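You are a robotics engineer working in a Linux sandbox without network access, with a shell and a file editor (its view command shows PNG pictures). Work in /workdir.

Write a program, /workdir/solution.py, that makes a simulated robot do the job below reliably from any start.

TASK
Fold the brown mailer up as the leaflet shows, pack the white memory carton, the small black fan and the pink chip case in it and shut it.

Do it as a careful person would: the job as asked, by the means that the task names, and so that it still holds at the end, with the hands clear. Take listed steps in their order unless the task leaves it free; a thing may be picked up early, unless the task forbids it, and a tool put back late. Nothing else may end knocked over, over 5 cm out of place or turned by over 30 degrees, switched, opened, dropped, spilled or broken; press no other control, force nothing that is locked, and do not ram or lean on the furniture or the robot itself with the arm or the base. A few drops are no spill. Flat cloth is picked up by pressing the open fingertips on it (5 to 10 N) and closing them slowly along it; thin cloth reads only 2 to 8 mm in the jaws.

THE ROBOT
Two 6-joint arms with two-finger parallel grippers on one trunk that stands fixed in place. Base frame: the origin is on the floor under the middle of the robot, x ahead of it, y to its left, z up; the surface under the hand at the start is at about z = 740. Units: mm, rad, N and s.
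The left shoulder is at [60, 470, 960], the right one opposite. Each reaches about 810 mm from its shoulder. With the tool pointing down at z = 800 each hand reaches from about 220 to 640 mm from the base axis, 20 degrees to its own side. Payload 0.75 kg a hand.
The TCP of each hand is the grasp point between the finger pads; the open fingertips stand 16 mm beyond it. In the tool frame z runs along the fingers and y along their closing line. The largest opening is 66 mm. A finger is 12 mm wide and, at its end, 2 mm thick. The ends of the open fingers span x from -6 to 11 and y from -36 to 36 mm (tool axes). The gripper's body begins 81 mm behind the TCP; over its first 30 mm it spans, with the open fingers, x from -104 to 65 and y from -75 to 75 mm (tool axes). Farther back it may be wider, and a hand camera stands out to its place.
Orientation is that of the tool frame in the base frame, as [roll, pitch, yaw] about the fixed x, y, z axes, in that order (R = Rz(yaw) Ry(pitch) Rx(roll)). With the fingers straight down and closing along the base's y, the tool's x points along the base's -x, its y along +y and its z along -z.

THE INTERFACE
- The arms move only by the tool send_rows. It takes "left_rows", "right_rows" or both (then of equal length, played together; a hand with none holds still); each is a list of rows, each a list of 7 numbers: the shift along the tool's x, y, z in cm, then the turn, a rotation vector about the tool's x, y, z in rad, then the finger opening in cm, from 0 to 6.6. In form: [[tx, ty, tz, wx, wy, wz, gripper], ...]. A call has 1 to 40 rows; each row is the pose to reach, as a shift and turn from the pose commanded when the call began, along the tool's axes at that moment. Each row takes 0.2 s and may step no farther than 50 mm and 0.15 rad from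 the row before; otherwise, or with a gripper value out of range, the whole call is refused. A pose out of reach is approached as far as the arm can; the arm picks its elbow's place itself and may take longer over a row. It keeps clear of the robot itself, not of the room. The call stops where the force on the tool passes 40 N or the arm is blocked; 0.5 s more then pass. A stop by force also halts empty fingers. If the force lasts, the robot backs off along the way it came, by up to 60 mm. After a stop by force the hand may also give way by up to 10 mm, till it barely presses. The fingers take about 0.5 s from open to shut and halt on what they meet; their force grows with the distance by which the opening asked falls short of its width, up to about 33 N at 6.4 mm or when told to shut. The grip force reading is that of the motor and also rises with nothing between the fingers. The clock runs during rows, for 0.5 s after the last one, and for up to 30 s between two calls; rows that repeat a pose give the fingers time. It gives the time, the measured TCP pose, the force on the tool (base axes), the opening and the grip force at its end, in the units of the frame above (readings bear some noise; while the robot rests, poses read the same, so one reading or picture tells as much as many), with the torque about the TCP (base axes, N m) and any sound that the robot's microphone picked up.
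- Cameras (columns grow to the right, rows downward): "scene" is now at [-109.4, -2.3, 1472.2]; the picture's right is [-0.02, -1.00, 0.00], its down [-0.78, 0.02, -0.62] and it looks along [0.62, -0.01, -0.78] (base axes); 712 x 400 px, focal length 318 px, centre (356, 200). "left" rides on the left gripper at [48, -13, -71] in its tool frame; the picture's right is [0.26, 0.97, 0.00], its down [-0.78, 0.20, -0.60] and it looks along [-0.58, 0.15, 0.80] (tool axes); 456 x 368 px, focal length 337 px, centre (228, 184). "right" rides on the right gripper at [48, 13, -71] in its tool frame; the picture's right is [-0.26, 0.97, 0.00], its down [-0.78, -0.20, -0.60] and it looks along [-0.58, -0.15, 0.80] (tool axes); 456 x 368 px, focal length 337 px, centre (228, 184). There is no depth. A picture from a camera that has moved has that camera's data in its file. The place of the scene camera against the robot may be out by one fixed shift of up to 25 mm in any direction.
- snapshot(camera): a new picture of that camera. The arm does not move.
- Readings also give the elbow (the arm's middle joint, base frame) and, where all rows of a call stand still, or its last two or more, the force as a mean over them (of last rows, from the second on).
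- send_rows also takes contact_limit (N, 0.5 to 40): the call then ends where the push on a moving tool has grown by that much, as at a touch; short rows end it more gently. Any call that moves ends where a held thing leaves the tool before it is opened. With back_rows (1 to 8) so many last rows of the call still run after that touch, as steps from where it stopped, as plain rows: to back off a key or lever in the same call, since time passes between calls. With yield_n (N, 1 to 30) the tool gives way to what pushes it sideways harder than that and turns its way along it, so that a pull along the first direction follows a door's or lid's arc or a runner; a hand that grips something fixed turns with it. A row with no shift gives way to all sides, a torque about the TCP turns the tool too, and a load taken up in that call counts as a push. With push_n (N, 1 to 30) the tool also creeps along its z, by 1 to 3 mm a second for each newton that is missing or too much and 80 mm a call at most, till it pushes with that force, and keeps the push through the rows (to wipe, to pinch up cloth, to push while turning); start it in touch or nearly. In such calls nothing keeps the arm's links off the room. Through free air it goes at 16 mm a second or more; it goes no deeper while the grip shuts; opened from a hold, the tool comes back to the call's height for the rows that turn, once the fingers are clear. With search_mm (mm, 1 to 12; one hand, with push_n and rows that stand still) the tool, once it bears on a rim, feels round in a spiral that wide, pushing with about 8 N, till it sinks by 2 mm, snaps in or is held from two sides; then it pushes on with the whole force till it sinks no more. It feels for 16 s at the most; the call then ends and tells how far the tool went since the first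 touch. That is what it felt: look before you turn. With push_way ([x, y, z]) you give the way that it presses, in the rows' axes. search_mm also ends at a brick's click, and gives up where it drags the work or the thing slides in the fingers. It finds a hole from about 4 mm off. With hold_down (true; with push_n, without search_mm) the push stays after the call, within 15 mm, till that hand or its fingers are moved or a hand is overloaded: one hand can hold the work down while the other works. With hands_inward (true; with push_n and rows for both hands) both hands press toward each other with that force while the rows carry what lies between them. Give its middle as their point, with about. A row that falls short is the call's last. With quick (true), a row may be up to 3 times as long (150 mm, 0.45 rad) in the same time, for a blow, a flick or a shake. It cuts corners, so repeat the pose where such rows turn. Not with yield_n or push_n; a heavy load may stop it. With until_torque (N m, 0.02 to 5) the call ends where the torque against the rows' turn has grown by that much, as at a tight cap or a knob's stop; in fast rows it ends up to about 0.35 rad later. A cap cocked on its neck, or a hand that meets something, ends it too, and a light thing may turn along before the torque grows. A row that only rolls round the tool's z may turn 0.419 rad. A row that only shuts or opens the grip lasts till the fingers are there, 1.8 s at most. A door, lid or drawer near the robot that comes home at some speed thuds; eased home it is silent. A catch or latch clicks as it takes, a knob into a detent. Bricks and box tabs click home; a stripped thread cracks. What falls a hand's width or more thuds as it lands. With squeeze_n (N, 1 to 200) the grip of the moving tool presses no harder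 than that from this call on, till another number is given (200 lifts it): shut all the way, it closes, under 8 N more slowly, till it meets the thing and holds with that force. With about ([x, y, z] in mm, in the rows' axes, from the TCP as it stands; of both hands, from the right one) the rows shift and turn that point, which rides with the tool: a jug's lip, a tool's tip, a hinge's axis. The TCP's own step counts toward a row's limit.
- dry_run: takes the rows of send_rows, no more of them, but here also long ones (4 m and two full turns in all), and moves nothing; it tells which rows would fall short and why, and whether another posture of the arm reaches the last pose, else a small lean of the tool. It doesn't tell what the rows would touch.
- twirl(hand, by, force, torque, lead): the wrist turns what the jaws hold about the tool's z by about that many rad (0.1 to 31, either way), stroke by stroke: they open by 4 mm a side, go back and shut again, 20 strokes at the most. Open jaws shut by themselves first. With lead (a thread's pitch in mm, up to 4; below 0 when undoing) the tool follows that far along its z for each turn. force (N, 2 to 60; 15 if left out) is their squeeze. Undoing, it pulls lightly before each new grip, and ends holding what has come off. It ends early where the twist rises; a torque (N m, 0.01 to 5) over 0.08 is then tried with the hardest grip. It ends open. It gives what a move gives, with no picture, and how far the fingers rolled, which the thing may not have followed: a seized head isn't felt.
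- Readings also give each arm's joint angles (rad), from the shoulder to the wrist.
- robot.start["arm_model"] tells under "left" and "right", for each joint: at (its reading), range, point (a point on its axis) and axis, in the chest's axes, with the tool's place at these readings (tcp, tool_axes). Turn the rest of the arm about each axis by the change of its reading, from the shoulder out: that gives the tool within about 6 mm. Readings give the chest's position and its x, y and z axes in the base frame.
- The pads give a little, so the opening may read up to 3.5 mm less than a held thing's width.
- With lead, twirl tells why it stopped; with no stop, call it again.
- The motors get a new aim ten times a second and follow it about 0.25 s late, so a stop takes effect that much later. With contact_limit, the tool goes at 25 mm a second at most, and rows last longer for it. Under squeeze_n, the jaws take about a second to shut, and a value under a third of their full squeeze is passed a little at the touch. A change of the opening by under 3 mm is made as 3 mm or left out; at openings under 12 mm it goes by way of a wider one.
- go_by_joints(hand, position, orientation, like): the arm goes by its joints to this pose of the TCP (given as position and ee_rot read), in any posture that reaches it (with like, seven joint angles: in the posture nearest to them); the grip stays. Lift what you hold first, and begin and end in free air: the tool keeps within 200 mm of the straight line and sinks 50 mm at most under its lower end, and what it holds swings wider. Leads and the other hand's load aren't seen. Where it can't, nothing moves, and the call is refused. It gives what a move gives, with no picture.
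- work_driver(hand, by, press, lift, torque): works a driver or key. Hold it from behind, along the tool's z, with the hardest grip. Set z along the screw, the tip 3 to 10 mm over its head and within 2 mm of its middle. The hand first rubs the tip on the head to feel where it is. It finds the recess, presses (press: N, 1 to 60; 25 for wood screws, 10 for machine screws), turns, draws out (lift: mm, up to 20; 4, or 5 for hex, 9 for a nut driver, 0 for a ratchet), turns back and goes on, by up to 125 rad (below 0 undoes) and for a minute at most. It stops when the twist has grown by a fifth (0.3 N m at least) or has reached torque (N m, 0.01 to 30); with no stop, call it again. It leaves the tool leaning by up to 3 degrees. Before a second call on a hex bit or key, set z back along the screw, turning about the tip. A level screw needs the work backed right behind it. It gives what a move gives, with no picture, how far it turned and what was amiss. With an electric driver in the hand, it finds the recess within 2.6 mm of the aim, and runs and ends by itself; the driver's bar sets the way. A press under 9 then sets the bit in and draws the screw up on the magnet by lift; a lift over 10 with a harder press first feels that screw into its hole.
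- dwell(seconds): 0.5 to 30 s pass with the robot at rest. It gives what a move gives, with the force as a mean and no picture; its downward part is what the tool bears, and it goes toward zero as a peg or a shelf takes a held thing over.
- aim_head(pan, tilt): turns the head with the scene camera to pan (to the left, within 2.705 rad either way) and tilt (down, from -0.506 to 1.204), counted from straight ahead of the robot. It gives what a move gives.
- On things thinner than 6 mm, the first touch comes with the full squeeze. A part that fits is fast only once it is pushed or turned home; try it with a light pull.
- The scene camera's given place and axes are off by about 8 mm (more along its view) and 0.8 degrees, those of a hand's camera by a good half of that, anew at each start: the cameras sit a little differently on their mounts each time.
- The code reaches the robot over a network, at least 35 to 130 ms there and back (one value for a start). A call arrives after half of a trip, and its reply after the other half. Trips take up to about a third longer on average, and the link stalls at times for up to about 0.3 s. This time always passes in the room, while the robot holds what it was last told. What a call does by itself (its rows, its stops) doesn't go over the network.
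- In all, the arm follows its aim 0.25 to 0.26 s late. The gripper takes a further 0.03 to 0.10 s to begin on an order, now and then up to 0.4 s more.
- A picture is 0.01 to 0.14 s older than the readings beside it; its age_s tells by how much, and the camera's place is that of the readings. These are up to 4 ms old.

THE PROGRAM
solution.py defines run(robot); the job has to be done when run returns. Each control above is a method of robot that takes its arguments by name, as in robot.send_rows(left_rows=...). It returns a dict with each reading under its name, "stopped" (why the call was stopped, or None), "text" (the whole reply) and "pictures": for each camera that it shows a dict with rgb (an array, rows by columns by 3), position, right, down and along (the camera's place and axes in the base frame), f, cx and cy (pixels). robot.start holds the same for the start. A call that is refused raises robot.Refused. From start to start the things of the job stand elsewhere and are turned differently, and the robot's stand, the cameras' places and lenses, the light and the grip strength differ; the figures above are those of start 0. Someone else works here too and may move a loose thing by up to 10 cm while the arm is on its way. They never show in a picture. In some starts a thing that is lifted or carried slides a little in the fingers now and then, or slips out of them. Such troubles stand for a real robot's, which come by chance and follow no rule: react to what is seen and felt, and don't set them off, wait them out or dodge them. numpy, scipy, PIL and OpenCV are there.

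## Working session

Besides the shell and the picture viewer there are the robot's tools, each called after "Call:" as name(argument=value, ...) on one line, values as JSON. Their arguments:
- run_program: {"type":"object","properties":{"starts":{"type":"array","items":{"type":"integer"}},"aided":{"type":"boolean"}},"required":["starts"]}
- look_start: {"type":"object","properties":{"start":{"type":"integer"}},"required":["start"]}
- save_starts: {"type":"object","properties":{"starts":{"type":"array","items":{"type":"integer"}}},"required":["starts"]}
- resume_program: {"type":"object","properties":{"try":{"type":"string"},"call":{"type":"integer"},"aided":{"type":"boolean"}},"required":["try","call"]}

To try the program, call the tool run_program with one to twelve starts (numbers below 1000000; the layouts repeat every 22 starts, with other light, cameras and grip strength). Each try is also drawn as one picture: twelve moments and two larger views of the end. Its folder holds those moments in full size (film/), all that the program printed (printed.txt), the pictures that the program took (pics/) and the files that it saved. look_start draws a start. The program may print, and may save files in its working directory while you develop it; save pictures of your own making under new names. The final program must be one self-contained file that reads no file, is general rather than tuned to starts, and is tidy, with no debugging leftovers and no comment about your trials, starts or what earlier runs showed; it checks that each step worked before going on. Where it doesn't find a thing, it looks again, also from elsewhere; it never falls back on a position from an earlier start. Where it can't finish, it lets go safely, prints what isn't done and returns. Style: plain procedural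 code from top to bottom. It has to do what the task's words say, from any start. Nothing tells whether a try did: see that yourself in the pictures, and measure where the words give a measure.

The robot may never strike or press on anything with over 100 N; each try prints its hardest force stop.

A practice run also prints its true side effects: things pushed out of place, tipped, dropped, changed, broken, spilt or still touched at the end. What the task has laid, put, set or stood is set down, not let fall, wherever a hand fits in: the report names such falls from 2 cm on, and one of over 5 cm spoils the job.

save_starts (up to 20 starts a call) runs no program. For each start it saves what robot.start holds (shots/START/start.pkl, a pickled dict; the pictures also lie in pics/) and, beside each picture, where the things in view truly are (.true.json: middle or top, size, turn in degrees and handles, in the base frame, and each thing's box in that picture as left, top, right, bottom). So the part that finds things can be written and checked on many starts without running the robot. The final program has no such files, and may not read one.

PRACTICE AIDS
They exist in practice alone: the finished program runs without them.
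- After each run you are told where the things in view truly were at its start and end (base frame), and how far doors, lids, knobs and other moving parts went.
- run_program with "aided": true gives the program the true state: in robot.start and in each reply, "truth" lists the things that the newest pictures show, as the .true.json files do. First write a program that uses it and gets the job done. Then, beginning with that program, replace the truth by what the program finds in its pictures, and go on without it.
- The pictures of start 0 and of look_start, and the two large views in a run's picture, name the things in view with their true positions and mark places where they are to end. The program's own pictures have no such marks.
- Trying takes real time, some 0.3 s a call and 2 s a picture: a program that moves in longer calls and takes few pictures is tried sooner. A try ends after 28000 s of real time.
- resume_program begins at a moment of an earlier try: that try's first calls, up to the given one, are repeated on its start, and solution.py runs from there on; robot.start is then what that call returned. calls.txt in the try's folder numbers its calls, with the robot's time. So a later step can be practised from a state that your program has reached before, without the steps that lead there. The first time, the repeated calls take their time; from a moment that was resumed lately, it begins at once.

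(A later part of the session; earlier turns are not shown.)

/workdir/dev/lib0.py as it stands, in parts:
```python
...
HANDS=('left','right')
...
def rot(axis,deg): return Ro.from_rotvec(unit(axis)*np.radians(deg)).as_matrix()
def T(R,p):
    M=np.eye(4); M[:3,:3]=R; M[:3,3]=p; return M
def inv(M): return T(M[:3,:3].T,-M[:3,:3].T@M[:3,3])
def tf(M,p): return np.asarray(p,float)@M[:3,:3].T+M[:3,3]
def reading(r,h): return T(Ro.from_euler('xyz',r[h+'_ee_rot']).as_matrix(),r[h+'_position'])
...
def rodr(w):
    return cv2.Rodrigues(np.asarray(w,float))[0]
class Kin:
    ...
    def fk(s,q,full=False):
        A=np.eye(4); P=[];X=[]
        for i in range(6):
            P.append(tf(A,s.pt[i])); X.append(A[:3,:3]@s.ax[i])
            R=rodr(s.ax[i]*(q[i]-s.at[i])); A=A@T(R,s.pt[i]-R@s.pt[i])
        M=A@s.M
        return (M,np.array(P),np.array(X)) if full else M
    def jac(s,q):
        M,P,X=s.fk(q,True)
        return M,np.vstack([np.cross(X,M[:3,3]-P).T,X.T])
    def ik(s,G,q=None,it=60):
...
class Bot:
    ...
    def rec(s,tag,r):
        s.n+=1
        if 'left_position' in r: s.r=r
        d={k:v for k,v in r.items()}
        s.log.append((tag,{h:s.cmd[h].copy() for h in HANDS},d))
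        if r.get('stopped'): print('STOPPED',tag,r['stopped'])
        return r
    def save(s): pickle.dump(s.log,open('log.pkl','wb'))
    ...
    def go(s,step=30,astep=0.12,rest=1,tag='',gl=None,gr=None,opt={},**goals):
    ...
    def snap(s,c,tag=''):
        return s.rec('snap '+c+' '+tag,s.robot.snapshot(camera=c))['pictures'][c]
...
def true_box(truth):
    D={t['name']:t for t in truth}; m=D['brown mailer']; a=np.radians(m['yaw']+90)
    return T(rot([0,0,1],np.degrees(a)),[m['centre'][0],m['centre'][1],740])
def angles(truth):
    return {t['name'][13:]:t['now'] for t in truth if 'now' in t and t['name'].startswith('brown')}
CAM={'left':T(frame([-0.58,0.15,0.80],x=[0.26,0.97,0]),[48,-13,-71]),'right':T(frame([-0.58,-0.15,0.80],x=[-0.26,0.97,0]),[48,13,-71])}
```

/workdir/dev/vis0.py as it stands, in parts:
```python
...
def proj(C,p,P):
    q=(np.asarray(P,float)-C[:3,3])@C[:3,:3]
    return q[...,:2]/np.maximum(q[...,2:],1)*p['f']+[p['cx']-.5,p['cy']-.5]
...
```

```bash
cd /workdir; cat > dev/ident2.py <<'EOF'
exec(open('/workdir/dev/lib0.py').read());exec(open('/workdir/dev/vis0.py').read())
out=pickle.load(open('/workdir/tmp/ident.pkl','rb'))
def grav(K,q):
    M,P,X=K.fk(q,True)
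    ms=[(1,.8,P[1]*.35+P[2]*.65),(2,.75,(P[2]+P[4])/2),(4,.12,P[4]*.7+P[5]*.3),(4,.25,P[5]),(5,.6,tf(M,[-10,0,-95]))]
    return np.array([sum(np.dot(np.cross((c-P[i])/1000,[0,0,-9.81*m]),X[i]) for k,m,c in ms if k>=i) for i in range(6)])
for (s,h),(rows,B) in out.items():
    st=pickle.load(open(f'/workdir/shots/{s}/start.pkl','rb')); K=Kin(st,h)
    rows=[r for r in rows if r['e']<.31 and len(r['m'][0])>75]
    for r in rows:
        r['qq']=K.ik(r['M'],r['q'])[0]; r['tau']=grav(K,r['qq']); r['sg']=np.sign(r['qq']-K.ik(r['cmd'],r['q'])[0])
    print(s,h,len(rows))
    for name in ('off','off+k','off+k+b','all'):
        def model(x,r):
            dq=x[:6]/57.3
            if name!='off': dq=dq+x[15:21]/57.3*r['tau']
            if name in('off+k+b','all'): dq=dq+x[21:27]/57.3*np.tanh(r['tau']/.03)
            if name=='all': dq=dq+x[27:33]/57.3*r['sg']
            return T(rot([0,0,1],x[12]),[x[13],x[14],0])@K.fk(r['qq']+dq)@CAM[h]@T(rodr(x[6:9]/57.3),x[9:12])
        def res(x):
            o=[]
            for r in rows:
                P,uv,n=r['m']; o.append(((proj(inv(B)@model(x,r),r['p'],P[::3])-uv[::3])*n[::3]).sum(1))
            return np.concatenate(o+[x*np.r_[[.3]*6,[1]*3,[.3]*3,3,3,3,[.5]*18]])
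        o=least_squares(res,np.zeros(33),loss='soft_l1',f_scale=1.,max_nfev=20); x=o.x
        tip=np.array([(model(x,r)@inv(CAM[h]))[:3,3]-(r['C']@inv(CAM[h]))[:3,3] for r in rows])
        print(name,'px',np.median(np.abs(o.fun)).round(2),'tip sd',tip.std(0),'off',x[:6],'cam',x[6:12],'k',x[15:21],'b',x[21:27],'fr',x[27:33])
EOF
python3 dev/ident2.py
```

```text
6 left 19
off px 0.39 tip sd [0.56 0.55 0.38] off [-0.7   0.02 -0.28  3.23 -0.63 -0.36] cam [-0.02 -0.1  -0.22  2.43  1.55  5.67] k [0. 0. 0. 0. 0. 0.] b [0. 0. 0. 0. 0. 0.] fr [0. 0. 0. 0. 0. 0.]
off+k px 0.36 tip sd [0.52 0.52 0.32] off [-0.77 -0.17 -0.07  3.27 -0.68 -0.35] cam [ 0.   -0.08 -0.2   2.3   1.59  5.63] k [ 0.    0.01 -0.02  0.01 -0.08 -0.28] b [0. 0. 0. 0. 0. 0.] fr [0. 0. 0. 0. 0. 0.]
off+k+b px 0.36 tip sd [0.53 0.54 0.31] off [-0.78 -0.13 -0.04  3.27 -0.69 -0.35] cam [ 0.01 -0.08 -0.2   2.28  1.57  5.59] k [-0.    0.02 -0.03  0.15 -0.11  0.35] b [-0.   -0.05 -0.01 -0.05  0.01 -0.03] fr [0. 0. 0. 0. 0. 0.]
all px 0.34 tip sd [0.57 0.45 0.33] off [-0.76 -0.13 -0.11  3.24 -0.7  -0.33] cam [ 0.04 -0.06 -0.18  2.19  1.57  5.79] k [-0.    0.01  0.02  0.1  -0.11  0.02] b [ 0.   -0.05 -0.04 -0.03  0.01  0.04] fr [ 0.   -0.02 -0.02  0.04 -0.03 -0.02]
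6 right 24
off px 0.38 tip sd [0.74 0.4  0.61] off [-0.23 -0.22  0.06  0.69  0.08 -3.04] cam [ 0.33 -0.09 -0.06 -4.39  0.27 -3.09] k [0. 0. 0. 0. 0. 0.] b [0. 0. 0. 0. 0. 0.] fr [0. 0. 0. 0. 0. 0.]
off+k px 0.39 tip sd [0.71 0.39 0.61] off [-0.27 -0.35  0.02  0.7   0.02 -3.05] cam [ 0.35 -0.07 -0.04 -4.44  0.24 -2.96] k [ 0.    0.    0.05  0.04 -0.08  1.05] b [0. 0. 0. 0. 0. 0.] fr [0. 0. 0. 0. 0. 0.]
off+k+b px 0.38 tip sd [0.71 0.39 0.61] off [-0.27 -0.27  0.02  0.7   0.03 -3.05] cam [ 0.35 -0.07 -0.05 -4.43  0.21 -2.92] k [ 0.    0.01  0.05  0.08 -0.07  0.32] b [ 0.   -0.1   0.01 -0.01 -0.    0.04] fr [0. 0. 0. 0. 0. 0.]
all px 0.38 tip sd [0.71 0.41 0.58] off [-0.28 -0.25  0.02  0.51  0.03 -3.04] cam [ 0.34 -0.07 -0.05 -4.42  0.27 -2.99] k [-0.    0.    0.06  0.03 -0.09  0.32] b [-0.   -0.09  0.01 -0.   -0.    0.01] fr [-0.01 -0.01  0.   -0.18 -0.   -0.  ]
3 left 22
off px 0.37 tip sd [0.53 0.53 0.69] off [-1.74 -0.41  0.41  5.6  -0.49  1.94] cam [-0.01  0.08  0.03 -1.96 -3.08 -2.67] k [0. 0. 0. 0. 0. 0.] b [0. 0. 0. 0. 0. 0.] fr [0. 0. 0. 0. 0. 0.]
off+k px 0.36 tip sd [0.55 0.44 0.65] off [-1.82 -0.99  0.78  5.62 -0.57  1.94] cam [ 0.09  0.12  0.07 -2.09 -2.9  -2.31] k [ 0.    0.05 -0.03  0.1   0.11 -0.82] b [0. 0. 0. 0. 0. 0.] fr [0. 0. 0. 0. 0. 0.]
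off+k+b px 0.35 tip sd [0.56 0.45 0.64] off [-1.82 -0.69  0.56  5.63 -0.58  1.92] cam [ 0.11  0.13  0.08 -2.1  -2.85 -2.42] k [-0.    0.04 -0.03  0.16  0.21 -0.68] b [ 0.   -0.25  0.2  -0.03 -0.03 -0.03] fr [0. 0. 0. 0. 0. 0.]
all px 0.32 tip sd [0.51 0.42 0.64] off [-1.76 -0.7   0.5   5.62 -0.58  1.95] cam [ 0.14  0.12  0.07 -2.04 -2.7  -2.21] k [-0.    0.04 -0.01  0.15  0.22 -0.22] b [ 0.   -0.25  0.18 -0.02 -0.03 -0.02] fr [-0.    0.   -0.01  0.04 -0.    0.  ]
3 right 21
off px 0.96 tip sd [0.83 1.45 4.82] off [ 1.23  1.25 -1.62 -3.31  1.27  0.36] cam [ 0.7  -0.15 -0.28  2.76  3.55  3.48] k [0. 0. 0. 0. 0. 0.] b [0. 0. 0. 0. 0. 0.] fr [0. 0. 0. 0. 0. 0.]
off+k px 1.02 tip sd [0.87 1.19 4.19] off [ 1.42 -3.15 -0.34 -4.18  1.23  0.64] cam [0.93 0.18 0.01 2.52 4.18 2.64] k [-0.    0.43 -0.31 -0.58  1.4   5.96] b [0. 0. 0. 0. 0. 0.] fr [0. 0. 0. 0. 0. 0.]
off+k+b px 1.03 tip sd [0.82 1.21 4.21] off [ 1.4  -2.41 -0.07 -3.07  1.2   0.45] cam [ 0.91  0.14 -0.03  2.51  4.04  3.16] k [-0.    0.42 -0.36 -0.45  1.13 -0.37] b [-0.   -0.75 -0.02  0.98  0.05  0.49] fr [0. 0. 0. 0. 0. 0.]
all px 0.93 tip sd [0.71 1.2  4.17] off [ 1.3  -3.66  1.21 -2.88  1.19  0.27] cam [ 0.98  0.01 -0.14  2.2   3.3   4.67] k [-0.    0.54 -0.68  0.2   1.23  0.11] b [ 0.   -0.98  0.43  0.9   0.07  0.45] fr [ 0.07 -0.17 -0.06  0.16 -0.07 -0.03]
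```

```bash
cd /workdir; cat >> dev/ident2.py <<'EOF'
        if name=='off' and (s,h)==(3,'right'):
            for r,t in zip(rows,tip): print(t,r['qq'],r['tau'],r['sg'],len(r['m'][0]),(r['M']-r['cmd'])[:3,3])
EOF
sed -i "s/for name in ('off','off+k','off+k+b','all')/for name in ('off',)/" dev/ident2.py; python3 dev/ident2.py | tail -22
```

```text
off px 0.96 tip sd [0.83 1.45 4.82] off [ 1.23  1.25 -1.62 -3.31  1.27  0.36] cam [ 0.7  -0.15 -0.28  2.76  3.55  3.48] k [0. 0. 0. 0. 0. 0.] b [0. 0. 0. 0. 0. 0.] fr [0. 0. 0. 0. 0. 0.]
[ 0.48 -0.6  -0.86] [0.82 0.9  0.92 0.89 1.11 1.36] [ 0.   10.08  4.09 -0.58  0.04  0.01] [-1. -1.  1. -1. -1. -1.] 112 [ 0.7  -2.4  -0.68]
[ 0.77 -0.3  -1.47] [0.84 1.19 0.53 0.82 1.52 1.06] [ 0.   10.49  3.89 -0.62 -0.08  0.01] [ 1.  1. -1. -1.  1.  1.] 83 [0.28 0.93 1.34]
[ 1.23 -0.77 13.79] [0.63 1.19 0.42 0.96 1.51 1.  ] [ 0.   10.63  4.02 -0.71  0.01  0.03] [ 1.  1. -1. -1.  1.  1.] 127 [1.52 4.23 1.67]
[0.59 0.09 5.03] [0.7  1.19 0.28 0.77 1.67 0.79] [ 0.   10.57  3.96 -0.6   0.06  0.03] [-1.  0.  1.  1. -1.  1.] 127 [64.01  4.36  5.92]
[-0.49  0.87 -0.22] [ 0.74  0.97  0.91  0.43  1.39 -0.1 ] [ 0.    9.91  3.73 -0.36 -0.08  0.02] [-1.  1. -1.  1.  1.  1.] 96 [ -8.84 -16.02 -45.3 ]
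[ 0.37 -0.05 -1.3 ] [0.74 0.82 1.49 1.73 0.55 1.33] [ 0.    9.24  3.54 -0.35 -0.4  -0.02] [-1. -1.  1.  1. -1.  1.] 114 [ 44.92 -22.33 -26.4 ]
[ 2.54 -0.46 13.61] [0.69 1.19 0.41 0.73 1.33 1.77] [ 0.   10.74  4.14 -0.55  0.12  0.  ] [-1.  1. -1.  1. -1.  1.] 85 [ 74.41 -31.01 -25.35]
[ 0.48  0.59 -0.29] [0.92 1.   0.81 0.38 1.16 1.16] [ 0.   10.3   4.05 -0.25  0.16  0.02] [-1.  1. -1.  1.  1.  1.] 112 [52.3  29.5  -4.72]
[ 0.52  0.25 -0.33] [0.91 0.85 1.04 0.32 0.88 1.77] [ 0.    9.91  4.08 -0.16  0.29  0.02] [-1.  1. -1.  1.  1.  1.] 82 [ 66.31  14.08 -17.29]
[ 0.94  0.82 -0.24] [0.84 0.82 0.99 0.71 1.2  0.8 ] [ 0.    9.78  4.05 -0.5   0.07  0.03] [-1.  1. -1.  1.  1.  1.] 129 [63.25 49.88 28.87]
[-0.66  1.51 -0.96] [0.9  1.14 0.47 0.36 1.51 0.57] [ 0.   10.56  4.04 -0.29  0.07  0.02] [-1.  1. -1.  1.  1.  1.] 95 [38.97 29.66 14.76]
[-0.77 -0.33 -0.45] [ 0.67  1.08  0.73  0.49  1.53 -0.32] [ 0.   10.18  3.74 -0.43 -0.14  0.03] [-1.  1.  1.  1.  1.  1.] 89 [-12.27 -42.72 -62.15]
[0.19 4.01 9.82] [0.93 1.19 0.26 0.14 1.74 0.1 ] [ 0.   10.55  3.94 -0.12  0.02  0.01] [-1.  1. -1.  1.  1.  1.] 111 [39.86 13.13 31.02]
[ 1.04 -1.91 -2.27] [0.69 1.13 0.4  0.62 1.55 1.52] [ 0.   10.53  4.   -0.48  0.05  0.  ] [-1.  1. -1.  1.  1.  1.] 83 [102.47 -30.03 -14.12]
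[ 0.85 -1.35 -1.28] [0.59 0.96 1.1  1.26 1.26 0.33] [ 0.    9.8   3.66 -0.71 -0.31  0.04] [-1.  1.  1.  1. -1.  1.] 165 [ 83.02 -17.92 -12.97]
[-0.25  0.73 -0.93] [0.74 0.95 0.75 0.64 1.42 0.61] [ 0.   10.14  4.01 -0.5   0.03  0.03] [-1.  1. -1.  1.  1.  1.] 122 [89.46 -1.82 11.1 ]
[0.71 0.55 3.14] [0.74 1.19 0.29 0.62 1.61 1.  ] [ 0.   10.62  4.01 -0.49  0.08  0.02] [-1.  1. -1.  1.  1. -1.] 143 [ 90.39 -62.47  10.74]
[ 0.9  -1.68 -0.51] [ 0.59  0.96  1.39  1.59  1.   -0.24] [ 0.    9.39  3.23 -0.52 -0.52  0.05] [-1.  1. -1.  1.  1.  1.] 146 [ 43.46 -48.67 -20.34]
[ 0.29 -0.71 -0.68] [ 0.59  0.84  1.28  0.89  1.38 -0.87] [ 0.    9.06  3.29 -0.61 -0.35  0.04] [-1.  1. -1.  1.  1. -1.] 224 [ 53.21 -49.67 -17.51]
[ 1.46 -1.01 -1.42] [0.66 0.93 0.9  0.98 1.53 0.7 ] [ 0.    9.83  3.76 -0.71 -0.19  0.03] [-1.  1. -1.  1.  1. -1.] 193 [104.22 -64.19   7.9 ]
[-1.36 -3.55 -2.43] [0.58 1.03 0.85 0.95 1.05 1.38] [ 0.   10.37  4.06 -0.57  0.02  0.01] [-1.  1. -1.  1.  1. -1.] 79 [ 81.46 -83.73 -48.49]
```

```bash
cd /workdir; python3 - <<'EOF'
exec(open('/workdir/dev/lib0.py').read())
log=pickle.load(open('runs/005_start3/log.pkl','rb'))
n=0
for i,(t,c,d) in enumerate(log):
    ex=[l for l in d['text'].split('\n') if not l.startswith(('left_','right_','t:','chest','head','left joints','right joints'))]
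    if ex and 'left_position' in d and n<6: print(i,ex,(reading(d,'right')-c['right'])[:3,3],d['right_joint angles']); n+=1
print(log[3][2].keys(), log[3][2]['text'])
# stiffness from friction readings
for s in (6,):
  log=pickle.load(open(f'runs/005_start{s}/log.pkl','rb')); st=pickle.load(open(f'/workdir/shots/{s}/start.pkl','rb'))
  for h in HANDS:
    K=Kin(st,h); E=[];Tq=[]
    for i,(t,c,d) in enumerate(log):
        if t.startswith('snap '+h):
            r=log[i-1][2]; q=K.ik(reading(r,h),np.array(r[h+'_joint angles'])[J])[0]; qc=K.ik(c[h],q)[0]
            M,Jc=K.jac(q); Jc[:3]/=1000
            E.append(np.degrees(q-qc)); Tq.append(Jc.T@np.r_[r[h+'_force'],r[h+'_moment']])
    E=np.array(E);Tq=np.array(Tq)
    print(np.c_[E,Tq][:14])
    print('k Nm/rad',[np.polyfit(np.radians(E[:,j]),Tq[:,j],1).round(2) for j in range(6)])
EOF
```

```text
63 ['right hand out of reach, approached as far as the arm can: row 4 (row 4: joint 2 at its end (1 is at the shoulder); short by 8.0 mm and 0.14 rad)'] [64.01  4.36  5.92] [0.696, 1.204, 0.0, 0.281, 0.771, 1.667, 0.794]
73 ['right hand out of reach, approached as far as the arm can: row 8 (row 8: joint 2 at its end (1 is at the shoulder); short by 4.0 mm and 0.035 rad)'] [ 74.41 -31.01 -25.35] [0.693, 1.218, 0.0, 0.414, 0.728, 1.332, 1.772]
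85 ['right hand out of reach, approached as far as the arm can: row 4 (row 4: joint 2 at its end (1 is at the shoulder); short by 29.0 mm and 0.14 rad)'] [39.86 13.13 31.02] [0.927, 1.201, 0.0, 0.279, 0.14, 1.726, 0.096]
95 ['right hand out of reach, approached as far as the arm can: row 3 (row 3: joint 2 at its end (1 is at the shoulder); short by 15.0 mm and 0.14 rad)'] [ 90.39 -62.47  10.74] [0.74, 1.196, 0.0, 0.293, 0.62, 1.606, 1.0]
dict_keys(['stopped', 'text', 'taken', 'truth', 'pictures']) taken
[[-0.23 -0.14 -0.9   0.07  0.44 -0.37  0.15  1.52  2.91 -0.09  2.72  0.01]
 [ 0.16  1.27 -0.38  0.18  0.31  0.24 -0.49  0.27 -2.49 -0.03 -1.58 -0.05]
 [-0.12 -0.49 -0.02  0.22  0.22  0.1   0.33  1.33  3.51 -0.08  2.77  0.02]
 [ 0.05  2.02 -0.75  0.11  0.85 -0.45 -0.05 -0.03 -3.39  0.21 -2.51 -0.07]
 [ 0.07 -0.84  0.26  0.33  0.08 -0.09  1.08 -0.25  1.34 -0.02  1.21 -0.05]
 [-0.08  1.39 -0.4   0.36 -0.14  0.02 -0.78  0.4  -2.28  0.19 -2.18  0.07]
 [-0.2   1.3  -0.1   0.32  0.34 -0.51 -0.81  0.75 -2.18  0.14 -1.48 -0.1 ]
 [ 0.03 -0.53  0.05  0.47  0.46  0.06  0.89  0.34  2.55 -0.21  1.65  0.01]
 [-0.34  1.05 -0.26  1.03  0.23 -1.06 -0.41  0.17 -2.64  0.01 -1.38  0.03]
 [-0.12 -0.65  0.09  0.26 -0.08  0.08 -0.94  0.58  2.59  0.24  1.61  0.01]
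 [-0.   -0.56 -0.01  0.05 -0.06 -0.04 -0.19  1.87  3.14 -0.11  2.93  0.03]
 [-0.3   1.12 -0.3   0.78  0.24 -0.66 -0.25  0.37 -2.3  -0.08 -1.38  0.02]
 [-0.16 -0.89  0.72 -0.14 -0.32  0.06 -0.06  0.94  3.26 -0.3   2.26 -0.  ]
 [-0.16  1.77 -0.27  0.48  0.23 -0.32 -0.41  0.08 -2.52 -0.08 -2.05  0.05]]
k Nm/rad [array([61.97, -0.07]), array([-12.45,   0.56]), array([187.07,   0.18]), array([ 5.07, -0.05]), array([-139.74,    0.46]), array([1.07, 0.  ])]
[[-0.23  0.14 -0.25 -0.4   0.21 -0.01 -0.71  1.29  3.64  0.11  2.56 -0.  ]
 [ 0.19  1.91 -0.55 -0.54 -0.13  0.59  0.06 -0.24 -2.99 -0.03 -2.28  0.01]
 [ 0.26  1.7  -0.68 -0.84  0.28  0.51 -0.46 -0.16 -2.8   0.22 -1.61 -0.02]
 [-0.21 -0.25  0.12 -0.58  0.08  0.62 -0.28  1.23  3.49 -0.15  2.31  0.01]
 [-0.46  1.35 -0.4  -0.24  0.3  -0.62  0.14  0.35 -2.18 -0.   -1.25  0.03]
 [ 0.18 -0.1   0.17 -0.88 -0.02  0.36  1.38  1.13  3.53 -0.04  2.66  0.02]
 [-0.27  0.53  0.2  -0.63 -0.21  0.05 -0.51  0.75  1.43  0.05  0.64 -0.02]
 [ 0.06 -0.27  0.46 -0.51 -0.19  0.27 -0.49  0.75  2.87  0.02  1.99  0.04]
 [-0.26  0.75 -0.49 -1.3   0.44  0.72 -0.8  -0.87 -1.99  0.19 -0.99 -0.04]
 [ 0.07  1.64 -0.21 -0.25 -0.    0.27  0.3  -0.32 -3.02  0.24 -1.82  0.06]
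 [-0.    0.63 -0.79 -0.71  0.54 -0.24 -0.61  2.51  3.81  0.05  3.38  0.01]
 [ 0.2   2.12 -0.84 -0.44  0.9   0.67  1.26 -0.07 -3.15 -0.16 -2.02  0.07]
 [-0.19 -0.01  0.21 -0.88 -0.07 -0.09 -0.88  1.07  3.17  0.17  2.02 -0.01]
 [ 0.03 -0.12  0.35 -0.81 -0.18 -0.2  -1.1   1.37  3.51  0.    2.9  -0.  ]]
k Nm/rad [array([104.03,  -0.06]), array([-37.24,   1.24]), array([242.87,   1.13]), array([2.55, 0.02]), array([-107.73,    0.45]), array([0.37, 0.  ])]
```

```bash
cd /workdir
cat > dev/lib1.py <<'EOF'
OFF={'left':np.radians([-0.7,0.02,-0.28,3.23,-0.63,-0.36]),'right':np.radians([-0.23,-0.22,0.06,0.69,0.08,-3.04])}
DOWN=np.diag([-1.,1,-1])
class Bot2(Bot):
    def __init__(s,robot,start=None):
        Bot.__init__(s,robot); s.K={h:Kin(start or robot.start,h) for h in HANDS}
        s.B=true_box(robot.start['truth']); s.corr={h:np.zeros(6) for h in HANDS}
    def q(s,h): return s.K[h].ik(reading(s.r,h),np.array(s.r[h+'_joint angles'])[J])[0]
    def now(s,h): return inv(s.B)@s.K[h].fk(s.q(h)+OFF[h])
    def tip(s,h,t=(2,0,16)): return tf(s.now(h),t)
    def want(s,h,G):
        q,e=s.K[h].ik(s.B@G,s.q(h))
        if e>1: print('IK FAIL',h,e,q,G[:3,3])
        return q-OFF[h]
    def mv(s,h,G,g=None,fix=0,tol=1.,**k):
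        Gs=G if isinstance(G,list) else [G]
        if g is not None: s.g[h]=g
        s.go(**{h:[s.K[h].fk(s.want(h,G)+s.corr[h]) for G in Gs]},**k)
        for i in range(fix):
            qd=s.want(h,Gs[-1]); e=qd-s.q(h); err=tf(s.now(h),[0,0,16])-tf(Gs[-1],[0,0,16])
            if np.linalg.norm(err)<tol: break
            s.corr[h]=np.clip(s.corr[h]+e,-.06,.06)
            s.go(**{h:s.K[h].fk(qd+s.corr[h])},rest=0)
        return s.r
    def st(s,h,tag=''):
        tr=s.log[-1][2].get('truth',[]); A={k:v for k,v in angles(tr).items() if abs(v)>.6}
        m=[t for t in tr if t['name']=='brown mailer']
        print(s.n,tag,h[0],'tip',s.tip(h).round(1),'cmd',tf(inv(s.B)@s.K[h].fk(s.K[h].ik(s.cmd[h],s.q(h))[0]+OFF[h]),[2,0,16]).round(1),'F',(np.array(s.r[h+'_force'])@s.B[:3,:3]).round(0),A,(m[0]['centre'],m[0]['yaw'],m[0]['tilt']) if m else '',*[l for l in s.r['text'].split('\n') if not l.startswith(('left_','right_','t:','chest','head','left joints','right joints'))])
def at(R,p,t=(2,0,16)): return T(R,np.array(p,float)-R@np.array(t,float))
def lean(az,tilt,spin=0):
    """fingers point toward azimuth az, tilt deg off the vertical; spin 0: closing line level"""
    return rot([0,0,1],az)@rot([0,1,0],-tilt)@rot([0,0,1],spin)@DOWN
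EOF
cat > dev/e3.py <<'EOF'
def run(robot):
    b=Bot2(robot)
    RL=lean(-90,25); RR=lean(90,35)
    b.mv('right',at(RR,[0,-200,150]),g=0)
    b.mv('left',at(RL,[0,30,100]),g=0)
    b.mv('left',at(RL,[0,30,20]),fix=4); b.st('left')
    b.snap('scene')
    for z in (10,5,0,-5,-10,-15):
        b.mv('left',at(RL,[0,30,z]),rest=2); b.st('left',z)
    b.mv('right',at(RR,[0,-242,20]),fix=4); b.st('right')
    for z in (10,5,0,-4):
        b.mv('right',at(RR,[0,-242,z]),rest=2); b.st('right',z)
    for v,z in ((-236,-3),(-232,-3),(-228,-3),(-224,-3),(-222,3),(-221,8),(-220,13),(-218,20),(-214,30),(-205,45),(-190,55),(-170,55),(-150,55),(-130,55),(-110,55),(-98,55)):
        b.mv('right',at(RR,[0,v,z])); b.st('right',(v,z))
    b.snap('scene'); b.st('right')
    b.mv('right',at(RR,[0,-200,100]),rest=2); b.st('right')
    for i in range(3):
        b.rec('dwell',robot.dwell(seconds=10)); b.st('right')
    b.snap('scene'); b.st('right')
    b.save()
EOF
cat dev/lib0.py dev/lib1.py dev/e3.py > solution.py
```

```text
(no output)
```

Call:
run_program(starts=[6], aided=true)

```text
start 6: the program ran to its end; ended at 72 s after 39 calls; force stops 1, the hardest at 40 N; side effects: mailer is still touched; picture: runs/006_start6/film.png
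truly, at the start (base frame, mm): brown mailer middle [341.0, 49.0, 741.0], turned -77.0 degrees; white memory carton middle [401.0, -261.0, 756.0], turned -85.0 degrees; brown mailer inside top [345.0, 50.0, 743.0], turned -77.0 degrees; small black fan middle [316.0, -269.0, 756.0], turned -81.0 degrees; pink chip case middle [482.0, -254.0, 756.0], turned -90.0 degrees; brown mailer front wall middle [253.0, 29.0, 741.0], turned to 0.0 degrees (shut 90.0, open 0.0); brown mailer left front ear middle [227.0, 148.0, 741.0], turned to -0.0 degrees (shut 90.0, open 0.0); brown mailer left outer wall middle [312.0, 176.0, 741.0], turned to -0.0 degrees (shut 90.0, open 0.0); brown mailer right front ear middle [280.0, -89.0, 741.0], turned to -0.0 degrees (shut 90.0, open 0.0); order board middle [401.0, -261.0, 744.0], turned -85.0 degrees; brown mailer back wall middle [429.0, 69.0, 741.0], turned to -0.0 degrees (shut 90.0, open 0.0); brown mailer right outer wall middle [369.0, -78.0, 741.0], turned to -0.0 degrees (shut 90.0, open 0.0); brown mailer left wall top middle [305.0, 210.0, 741.0], turned to 0.0 degrees (shut 90.0, open 0.0); brown mailer left back ear middle [401.0, 187.0, 741.0], turned to 0.0 degrees (shut 90.0, open 0.0); brown mailer right wall top middle [377.0, -112.0, 741.0], turned to 0.0 degrees (shut 90.0, open 0.0); brown mailer left inner wall middle [297.0, 243.0, 741.0], turned to 0.0 degrees (shut 90.0, open 0.0)
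truly, at the end (base frame, mm): brown mailer middle [346.0, 43.0, 741.0], turned -78.0 degrees; white memory carton middle [403.0, -257.0, 756.0], turned -85.0 degrees; brown mailer inside top [349.0, 44.0, 743.0], turned -78.0 degrees; small black fan middle [318.0, -264.0, 756.0], turned -81.0 degrees; brown mailer left outer wall middle [317.0, 170.0, 742.0], turned to 0.1 degrees (shut 90.0, open 0.0); brown mailer right inner wall middle [389.0, -151.0, 742.0], turned to 0.0 degrees (shut 90.0, open 0.0); brown mailer front wall middle [257.0, 24.0, 742.0], turned to 0.1 degrees (shut 90.0, open 0.0); brown mailer back wall middle [434.0, 63.0, 741.0], turned to 0.0 degrees (shut 90.0, open 0.0); brown mailer right wall top middle [381.0, -118.0, 742.0], turned to -0.2 degrees (shut 90.0, open 0.0); brown mailer left front ear middle [232.0, 142.0, 742.0], turned to 0.0 degrees (shut 90.0, open 0.0); brown mailer left back ear middle [406.0, 181.0, 742.0], turned to 0.0 degrees (shut 90.0, open 0.0); brown mailer right outer wall middle [374.0, -84.0, 742.0], turned to 0.1 degrees (shut 90.0, open 0.0); brown mailer left wall top middle [310.0, 204.0, 742.0], turned to -0.0 degrees (shut 90.0, open 0.0); order board middle [403.0, -256.0, 744.0], turned -85.0 degrees; brown mailer right front ear middle [285.0, -95.0, 742.0], turned to -0.0 degrees (shut 90.0, open 0.0); brown mailer right back ear middle [459.0, -56.0, 742.0], turned to 0.3 degrees (shut 90.0, open 0.0)
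truly, parts that move: brown mailer front wall turns from 90 (shut) to 0 (open) degrees: 0 at the start, 0 to 0.2 on the way, 0.1 at the end; brown mailer left front ear turns from 90 (shut) to 0 (open) degrees: -0 at the start, -0 to -0 on the way, 0 at the end; brown mailer left outer wall turns from 90 (shut) to 0 (open) degrees: -0 at the start, -0 to 0.1 on the way, 0.1 at the end; brown mailer right front ear turns from 90 (shut) to 0 (open) degrees: -0 at the start, -0 to -0 on the way, -0 at the end; brown mailer back wall turns from 90 (shut) to 0 (open) degrees: -0 at the start, -0 to -0 on the way, 0 at the end; brown mailer right outer wall turns from 90 (shut) to 0 (open) degrees: -0 at the start, -0 to 0.1 on the way, 0.1 at the end; brown mailer left wall top turns from 90 (shut) to 0 (open) degrees: 0 at the start, 0 to 0 on the way, -0 at the end; brown mailer left back ear turns from 90 (shut) to 0 (open) degrees: 0 at the start, 0 to 0 on the way, 0 at the end
 hardest at 40 N
24 (-220, 13) r tip [   4.  -233.7    5.4] cmd [  -6.4 -221.5    3.1] F [ 4. -8.  3.] {} ([346.0, 43.0, 741.0], -77.0, 0) stops so far: 1, the hardest at 40 N
25 (-218, 20) r tip [   2.1 -232.2    6.3] cmd [  -6.2 -219.5   10.1] F [ 4. -7. -2.] {} ([345.0, 43.0, 741.0], -77.0, 0) stops so far: 1, the hardest at 40 N
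26 (-214, 30) r tip [  -6.6 -219.2   10.8] cmd [  -6.  -215.4   20. ] F [ 3.  1. -6.] {} ([345.0, 44.0, 741.0], -78.0, 0) stops so far: 1, the hardest at 40 N
27 (-205, 45) r tip [  -9.4 -211.4   23.7] cmd [  -5.7 -206.5   34.8] F [-0. -0. -5.] {} ([345.0, 44.0, 741.0], -78.0, 0) stops so far: 1, the hardest at 40 N
28 (-190, 55) r tip [  -9.8 -196.4   33.5] cmd [  -5.4 -191.6   44.6] F [-1. -1. -6.] {} ([345.0, 43.0, 741.0], -78.0, 0) stops so far: 1, the hardest at 40 N
29 (-170, 55) r tip [  -7.7 -176.1   40.6] cmd [  -5.3 -171.8   44.3] F [-4. -1. -1.] {} ([345.0, 43.0, 741.0], -78.0, 0) stops so far: 1, the hardest at 40 N
30 (-150, 55) r tip [  -4.3 -155.    48.4] cmd [  -5.3 -152.1   43.9] F [-7. -3.  3.] {} ([345.0, 43.0, 741.0], -78.0, 0) stops so far: 1, the hardest at 40 N
31 (-130, 55) r tip [  -3.8 -135.2   48.6] cmd [  -5.2 -132.3   43.6] F [-7. -5.  2.] {} ([345.0, 43.0, 741.0], -78.0, 0) stops so far: 1, the hardest at 40 N
32 (-110, 55) r tip [  -2.6 -115.8   48.2] cmd [  -5.1 -112.6   43.3] F [-8. -5.  3.] {} ([345.0, 43.0, 741.0], -78.0, 0) stops so far: 1, the hardest at 40 N
33 (-98, 55) r tip [  -3.1 -104.7   47. ] cmd [  -5.  -100.7   43. ] F [-6. -4.  2.] {} ([345.0, 43.0, 741.0], -78.0, 0) stops so far: 1, the hardest at 40 N
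34  r tip [  -3.1 -104.7   47. ] cmd [  -5.  -100.7   43. ] F [-6. -4.  2.] {} ([345.0, 43.0, 741.0], -78.0, 0) stops so far: 1, the hardest at 40 N
35  r tip [  -3.  -202.5   82.3] cmd [  -4.5 -201.    89.6] F [ 8.  4. -4.] {} ([345.0, 43.0, 741.0], -78.0, 0) stops so far: 1, the hardest at 40 N
36  r tip [  -4.2 -203.2   83.2] cmd [  -4.5 -201.    89.6] F [ 5.  2. -4.] {} ([345.0, 43.0, 741.0], -78.0, 0) stops so far: 1, the hardest at 40 N
37  r tip [  -4.4 -203.5   84.9] cmd [  -4.5 -201.    89.6] F [ 2.  0. -2.] {} ([345.0, 43.0, 741.0], -78.0, 0) stops so far: 1, the hardest at 40 N
38  r tip [  -4.1 -203.3   86.2] cmd [  -4.5 -201.    89.6] F [ 3.  1. -2.] {} ([346.0, 43.0, 741.0], -78.0, 0) stops so far: 1, the hardest at 40 N
39  r tip [  -4.1 -203.3   86.2] cmd [  -4.5 -201.    89.6] F [ 3.  1. -2.] {} ([346.0, 43.0, 741.0], -78.0, 0) stops so far: 1, the hardest at 40 N
```

```bash
cd /workdir; head -26 runs/006_start6/printed.txt | cut -c1-420
```

```text
4  l tip [ 0.4 29.5 20.4] cmd [-0.6 33.7 11.5] F [-1.  1.  3.] {} ([341.0, 49.0, 741.0], -77.0, 0)
6 10 l tip [-0.8 31.3  8.8] cmd [-0.7 33.9  1.5] F [-1.  2.  4.] {} ([341.0, 49.0, 741.0], -77.0, 0)
7 5 l tip [-0.7 31.1  5.5] cmd [-0.7 34.  -3.5] F [-1.  3.  7.] {} ([341.0, 48.0, 741.0], -77.0, 0)
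8 0 l tip [-0.  29.4  5.5] cmd [-0.8 34.1 -8.5] F [-3.  9. 15.] {} ([342.0, 47.0, 741.0], -77.0, 0)
9 -5 l tip [ 1.3 26.9  5.4] cmd [ -0.8  34.2 -13.5] F [-4. 11. 20.] {} ([344.0, 45.0, 741.0], -77.0, 0)
STOPPED  stopped in row 3 (left hand): the force on the tool passed its limit at 40 N (the readings are from after the stop); the commanded pose is now the measured one
10 -10 l tip [ 2.3 24.4  6. ] cmd [ -0.8  34.3 -18.5] F [-0. -2. -0.] {} ([346.0, 43.0, 741.0], -77.0, 0) stops so far: 1, the hardest at 40 N stopped in row 3 (left hand): the force on the tool passed its limit at 40 N (the readings are from after the stop); the commanded pose is now the measured one
11 -15 l tip [ 2.4 23.9  6.1] cmd [ -0.9  34.4 -23.5] F [-1.  4.  3.] {} ([346.0, 43.0, 741.0], -77.0, 0) stops so far: 1, the hardest at 40 N
13  r tip [   0.7 -242.4   19.9] cmd [  -6.3 -243.1   10.4] F [2. 0. 3.] {} ([346.0, 43.0, 741.0], -77.0, 0) stops so far: 1, the hardest at 40 N
14 10 r tip [  -0.9 -242.5    9.3] cmd [  -6.5 -243.1    0.4] F [-4.  1.  6.] {} ([346.0, 43.0, 741.0], -77.0, 0) stops so far: 1, the hardest at 40 N
15 5 r tip [  -0.4 -241.1    7.6] cmd [  -6.6 -243.2   -4.6] F [-6. -0. 10.] {} ([346.0, 43.0, 741.0], -77.0, 0) stops so far: 1, the hardest at 40 N
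16 0 r tip [   0.1 -239.7    6.1] cmd [  -6.8 -243.2   -9.5] F [-7. -0. 16.] {} ([346.0, 43.0, 741.0], -77.0, 0) stops so far: 1, the hardest at 40 N
17 -4 r tip [   0.4 -239.3    5.5] cmd [  -6.8 -243.2  -13.5] F [-11.  -3.  22.] {} ([345.0, 43.0, 741.0], -77.0, 0) stops so far: 1, the hardest at 40 N
18 (-236, -3) r tip [   0.6 -239.2    5.4] cmd [  -6.8 -237.3  -12.6] F [-12.  -7.  21.] {} ([346.0, 43.0, 741.0], -77.0, 0) stops so far: 1, the hardest at 40 N
19 (-232, -3) r tip [   1.2 -238.7    5.2] cmd [  -6.8 -233.4  -12.7] F [-16. -13.  24.] {} ([346.0, 43.0, 741.0], -77.0, 0) stops so far: 1, the hardest at 40 N
20 (-228, -3) r tip [   1.5 -238.2    5.3] cmd [  -6.8 -229.5  -12.7] F [-18. -16.  27.] {} ([346.0, 43.0, 741.0], -77.0, 0) stops so far: 1, the hardest at 40 N
21 (-224, -3) r tip [   3.9 -234.     5.1] cmd [  -6.8 -225.5  -12.8] F [-14. -15.  24.] {} ([346.0, 43.0, 741.0], -77.0, 0) stops so far: 1, the hardest at 40 N
22 (-222, 3) r tip [   4.3 -233.8    5.2] cmd [  -6.6 -223.5   -6.8] F [ -7. -13.  19.] {} ([346.0, 43.0, 741.0], -77.0, 0) stops so far: 1, the hardest at 40 N
23 (-221, 8) r tip [   4.2 -233.8    5.2] cmd [  -6.5 -222.5   -1.8] F [ -1. -10.  11.] {} ([346.0, 43.0, 741.0], -77.0, 0) stops so far: 1, the hardest at 40 N
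24 (-220, 13) r tip [   4.  -233.7    5.4] cmd [  -6.4 -221.5    3.1] F [ 4. -8.  3.] {} ([346.0, 43.0, 741.0], -77.0, 0) stops so far: 1, the hardest at 40 N
25 (-218, 20) r tip [   2.1 -232.2    6.3] cmd [  -6.2 -219.5   10.1] F [ 4. -7. -2.] {} ([345.0, 43.0, 741.0], -77.0, 0) stops so far: 1, the hardest at 40 N
26 (-214, 30) r tip [  -6.6 -219.2   10.8] cmd [  -6.  -215.4   20. ] F [ 3.  1. -6.] {} ([345.0, 44.0, 741.0], -78.0, 0) stops so far: 1, the hardest at 40 N
27 (-205, 45) r tip [  -9.4 -211.4   23.7] cmd [  -5.7 -206.5   34.8] F [-0. -0. -5.] {} ([345.0, 44.0, 741.0], -78.0, 0) stops so far: 1, the hardest at 40 N
28 (-190, 55) r tip [  -9.8 -196.4   33.5] cmd [  -5.4 -191.6   44.6] F [-1. -1. -6.] {} ([345.0, 43.0, 741.0], -78.0, 0) stops so far: 1, the hardest at 40 N
29 (-170, 55) r tip [  -7.7 -176.1   40.6] cmd [  -5.3 -171.8   44.3] F [-4. -1. -1.] {} ([345.0, 43.0, 741.0], -78.0, 0) stops so far: 1, the hardest at 40 N
30 (-150, 55) r tip [  -4.3 -155.    48.4] cmd [  -5.3 -152.1   43.9] F [-7. -3.  3.] {} ([345.0, 43.0, 741.0], -78.0, 0) stops so far: 1, the hardest at 40 N
```

```bash
cd /workdir; python3 - <<'EOF'
s=open('dev/lib1.py').read()
s=s.replace("s.B=true_box(robot.start['truth']);","s.t={h:(2,0,16) for h in HANDS}; s.out=open('out.txt','w'); s.B=true_box(robot.start['truth']);")
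s=s.replace("def tip(s,h,t=(2,0,16)): return tf(s.now(h),t)","def tip(s,h): return tf(s.now(h),s.t[h])")
s=s.replace("+OFF[h]),[2,0,16]).round(1)","+OFF[h]),s.t[h]).round(1)")
s=s.replace("'chest','head','left joints','right joints'))])","'chest','head','left joints','right joints','stops so'))],file=s.out,flush=True)")
s=s.replace("(m[0]['centre'],m[0]['yaw'],m[0]['tilt']) if m else ''","(tf(inv(s.B),m[0]['centre']).round(0),m[0]['yaw'],m[0]['tilt']) if m else ''")
s=s.replace("A={k:v for","A={''.join(w[0] if w not in('wing','wall') else w[:2] for w in k.split()):v for")
s+='''
def put(b,h,R,p,**k): return b.mv(h,at(R,p,b.t[h]),**k)
'''
open('dev/lib1.py','w').write(s)
EOF
cat > dev/e3.py <<'EOF'
def run(robot):
    b=Bot2(robot)
    RL=lean(-90,40,90); RR=lean(90,15)
    print(RL)
    sg=-np.sign(RL[2,1]); b.t['left']=(2,sg*16,16)
    put(b,'left',RL,[0,240,100],g=3)
    put(b,'right',RR,[0,-30,100],g=0)
    put(b,'right',RR,[0,-30,20],fix=4); b.st('right')
    for z in (10,4,-2):
        put(b,'right',RR,[0,-30,z],rest=2); b.st('right',z)
    b.snap('scene')
    put(b,'left',RL,[0,238,20],fix=4); b.st('left')
    for z in (10,5,2,-1):
        put(b,'left',RL,[0,238,z],rest=2); b.st('left',z)
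    b.snap('left');b.snap('scene')
    for v,z in ((234,-1),(230,-1),(226,-1),(222,-1),(222,6),(222,12),(221,18),(220,24),(218,30),(215,40),(205,55),(190,65),(170,65),(150,65),(130,65),(110,65),(98,65)):
        put(b,'left',RL,[0,v,z]); b.st('left',(v,z))
        if z in (24,55): b.snap('left');b.snap('scene')
    b.snap('scene'); b.st('left')
    put(b,'left',RL,[0,200,120],rest=2); b.st('left')
    for i in range(3):
        b.rec('dwell',robot.dwell(seconds=10)); b.st('left')
    b.snap('scene'); b.st('left')
    b.save()
EOF
cat dev/lib0.py dev/lib1.py dev/e3.py > solution.py
```

```text
(no output)
```

Call:
run_program(starts=[6], aided=true)

```text
start 6: the program ran to its end; ended at 70 s after 44 calls; force stops 2, the hardest at 49 N; side effects: none; picture: runs/007_start6/film.png
truly, at the start (base frame, mm): brown mailer middle [341.0, 49.0, 741.0], turned -77.0 degrees; white memory carton middle [401.0, -261.0, 756.0], turned -85.0 degrees; brown mailer inside top [345.0, 50.0, 743.0], turned -77.0 degrees; small black fan middle [316.0, -269.0, 756.0], turned -81.0 degrees; pink chip case middle [482.0, -254.0, 756.0], turned -90.0 degrees; brown mailer front wall middle [253.0, 29.0, 741.0], turned to 0.0 degrees (shut 90.0, open 0.0); brown mailer left front ear middle [227.0, 148.0, 741.0], turned to -0.0 degrees (shut 90.0, open 0.0); brown mailer left outer wall middle [312.0, 176.0, 741.0], turned to -0.0 degrees (shut 90.0, open 0.0); brown mailer right front ear middle [280.0, -89.0, 741.0], turned to -0.0 degrees (shut 90.0, open 0.0); order board middle [401.0, -261.0, 744.0], turned -85.0 degrees; brown mailer back wall middle [429.0, 69.0, 741.0], turned to -0.0 degrees (shut 90.0, open 0.0); brown mailer right outer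 wall middle [369.0, -78.0, 741.0], turned to -0.0 degrees (shut 90.0, open 0.0); brown mailer left wall top middle [305.0, 210.0, 741.0], turned to 0.0 degrees (shut 90.0, open 0.0); brown mailer left back ear middle [401.0, 187.0, 741.0], turned to 0.0 degrees (shut 90.0, open 0.0); brown mailer right wall top middle [377.0, -112.0, 741.0], turned to 0.0 degrees (shut 90.0, open 0.0); brown mailer left inner wall middle [297.0, 243.0, 741.0], turned to 0.0 degrees (shut 90.0, open 0.0)
truly, at the end (base frame, mm): brown mailer middle [341.0, 50.0, 741.0], turned -77.0 degrees; white memory carton middle [401.0, -261.0, 756.0], turned -85.0 degrees; brown mailer inside top [345.0, 51.0, 743.0], turned -77.0 degrees; small black fan middle [316.0, -269.0, 756.0], turned -81.0 degrees; pink chip case middle [482.0, -254.0, 756.0], turned -90.0 degrees; brown mailer front wall middle [253.0, 30.0, 742.0], turned to 0.0 degrees (shut 90.0, open 0.0); brown mailer back wall middle [430.0, 70.0, 742.0], turned to 0.0 degrees (shut 90.0, open 0.0); brown mailer right outer wall middle [370.0, -77.0, 742.0], turned to 0.0 degrees (shut 90.0, open 0.0); brown mailer right back ear middle [455.0, -49.0, 742.0], turned to 0.0 degrees (shut 90.0, open 0.0); brown mailer right front ear middle [281.0, -88.0, 742.0], turned to 0.0 degrees (shut 90.0, open 0.0); brown mailer right wall top middle [377.0, -111.0, 742.0], turned to -0.0 degrees (shut 90.0, open 0.0); brown mailer left inner wall middle [298.0, 244.0, 742.0], turned to -0.0 degrees (shut 90.0, open 0.0); brown mailer left wall top middle [305.0, 211.0, 742.0], turned to -0.0 degrees (shut 90.0, open 0.0); brown mailer left outer wall middle [313.0, 177.0, 742.0], turned to 0.0 degrees (shut 90.0, open 0.0); brown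 mailer right inner wall middle [385.0, -144.0, 742.0], turned to -0.0 degrees (shut 90.0, open 0.0); brown mailer left back ear middle [402.0, 188.0, 742.0], turned to 0.0 degrees (shut 90.0, open 0.0)
truly, parts that move: brown mailer front wall turns from 90 (shut) to 0 (open) degrees: 0 at the start, 0 to 0 on the way, 0 at the end; brown mailer left front ear turns from 90 (shut) to 0 (open) degrees: -0 at the start, -0 to -0 on the way, -0 at the end; brown mailer left outer wall turns from 90 (shut) to 0 (open) degrees: -0 at the start, -0 to -0 on the way, 0 at the end; brown mailer right front ear turns from 90 (shut) to 0 (open) degrees: -0 at the start, -0 to -0 on the way, 0 at the end; brown mailer back wall turns from 90 (shut) to 0 (open) degrees: -0 at the start, -0 to -0 on the way, 0 at the end; brown mailer right outer wall turns from 90 (shut) to 0 (open) degrees: -0 at the start, -0 to -0 on the way, 0 at the end; brown mailer left wall top turns from 90 (shut) to 0 (open) degrees: 0 at the start, 0 to 0 on the way, -0 at the end; brown mailer left back ear turns from 90 (shut) to 0 (open) degrees: 0 at the start, 0 to 0 on the way, 0 at the end
[[-1.    0.    0.  ]
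 [-0.    0.77 -0.64]
 [-0.   -0.64 -0.77]]
STOPPED  stopped in row 2 (left hand): the force on the tool passed its limit at 48 N (the readings are from after the stop); the commanded pose is now the measured one
STOPPED  stopped in row 2 (left hand): the force on the tool passed its limit at 49 N (the readings are from after the stop); the commanded pose is now the measured one
```

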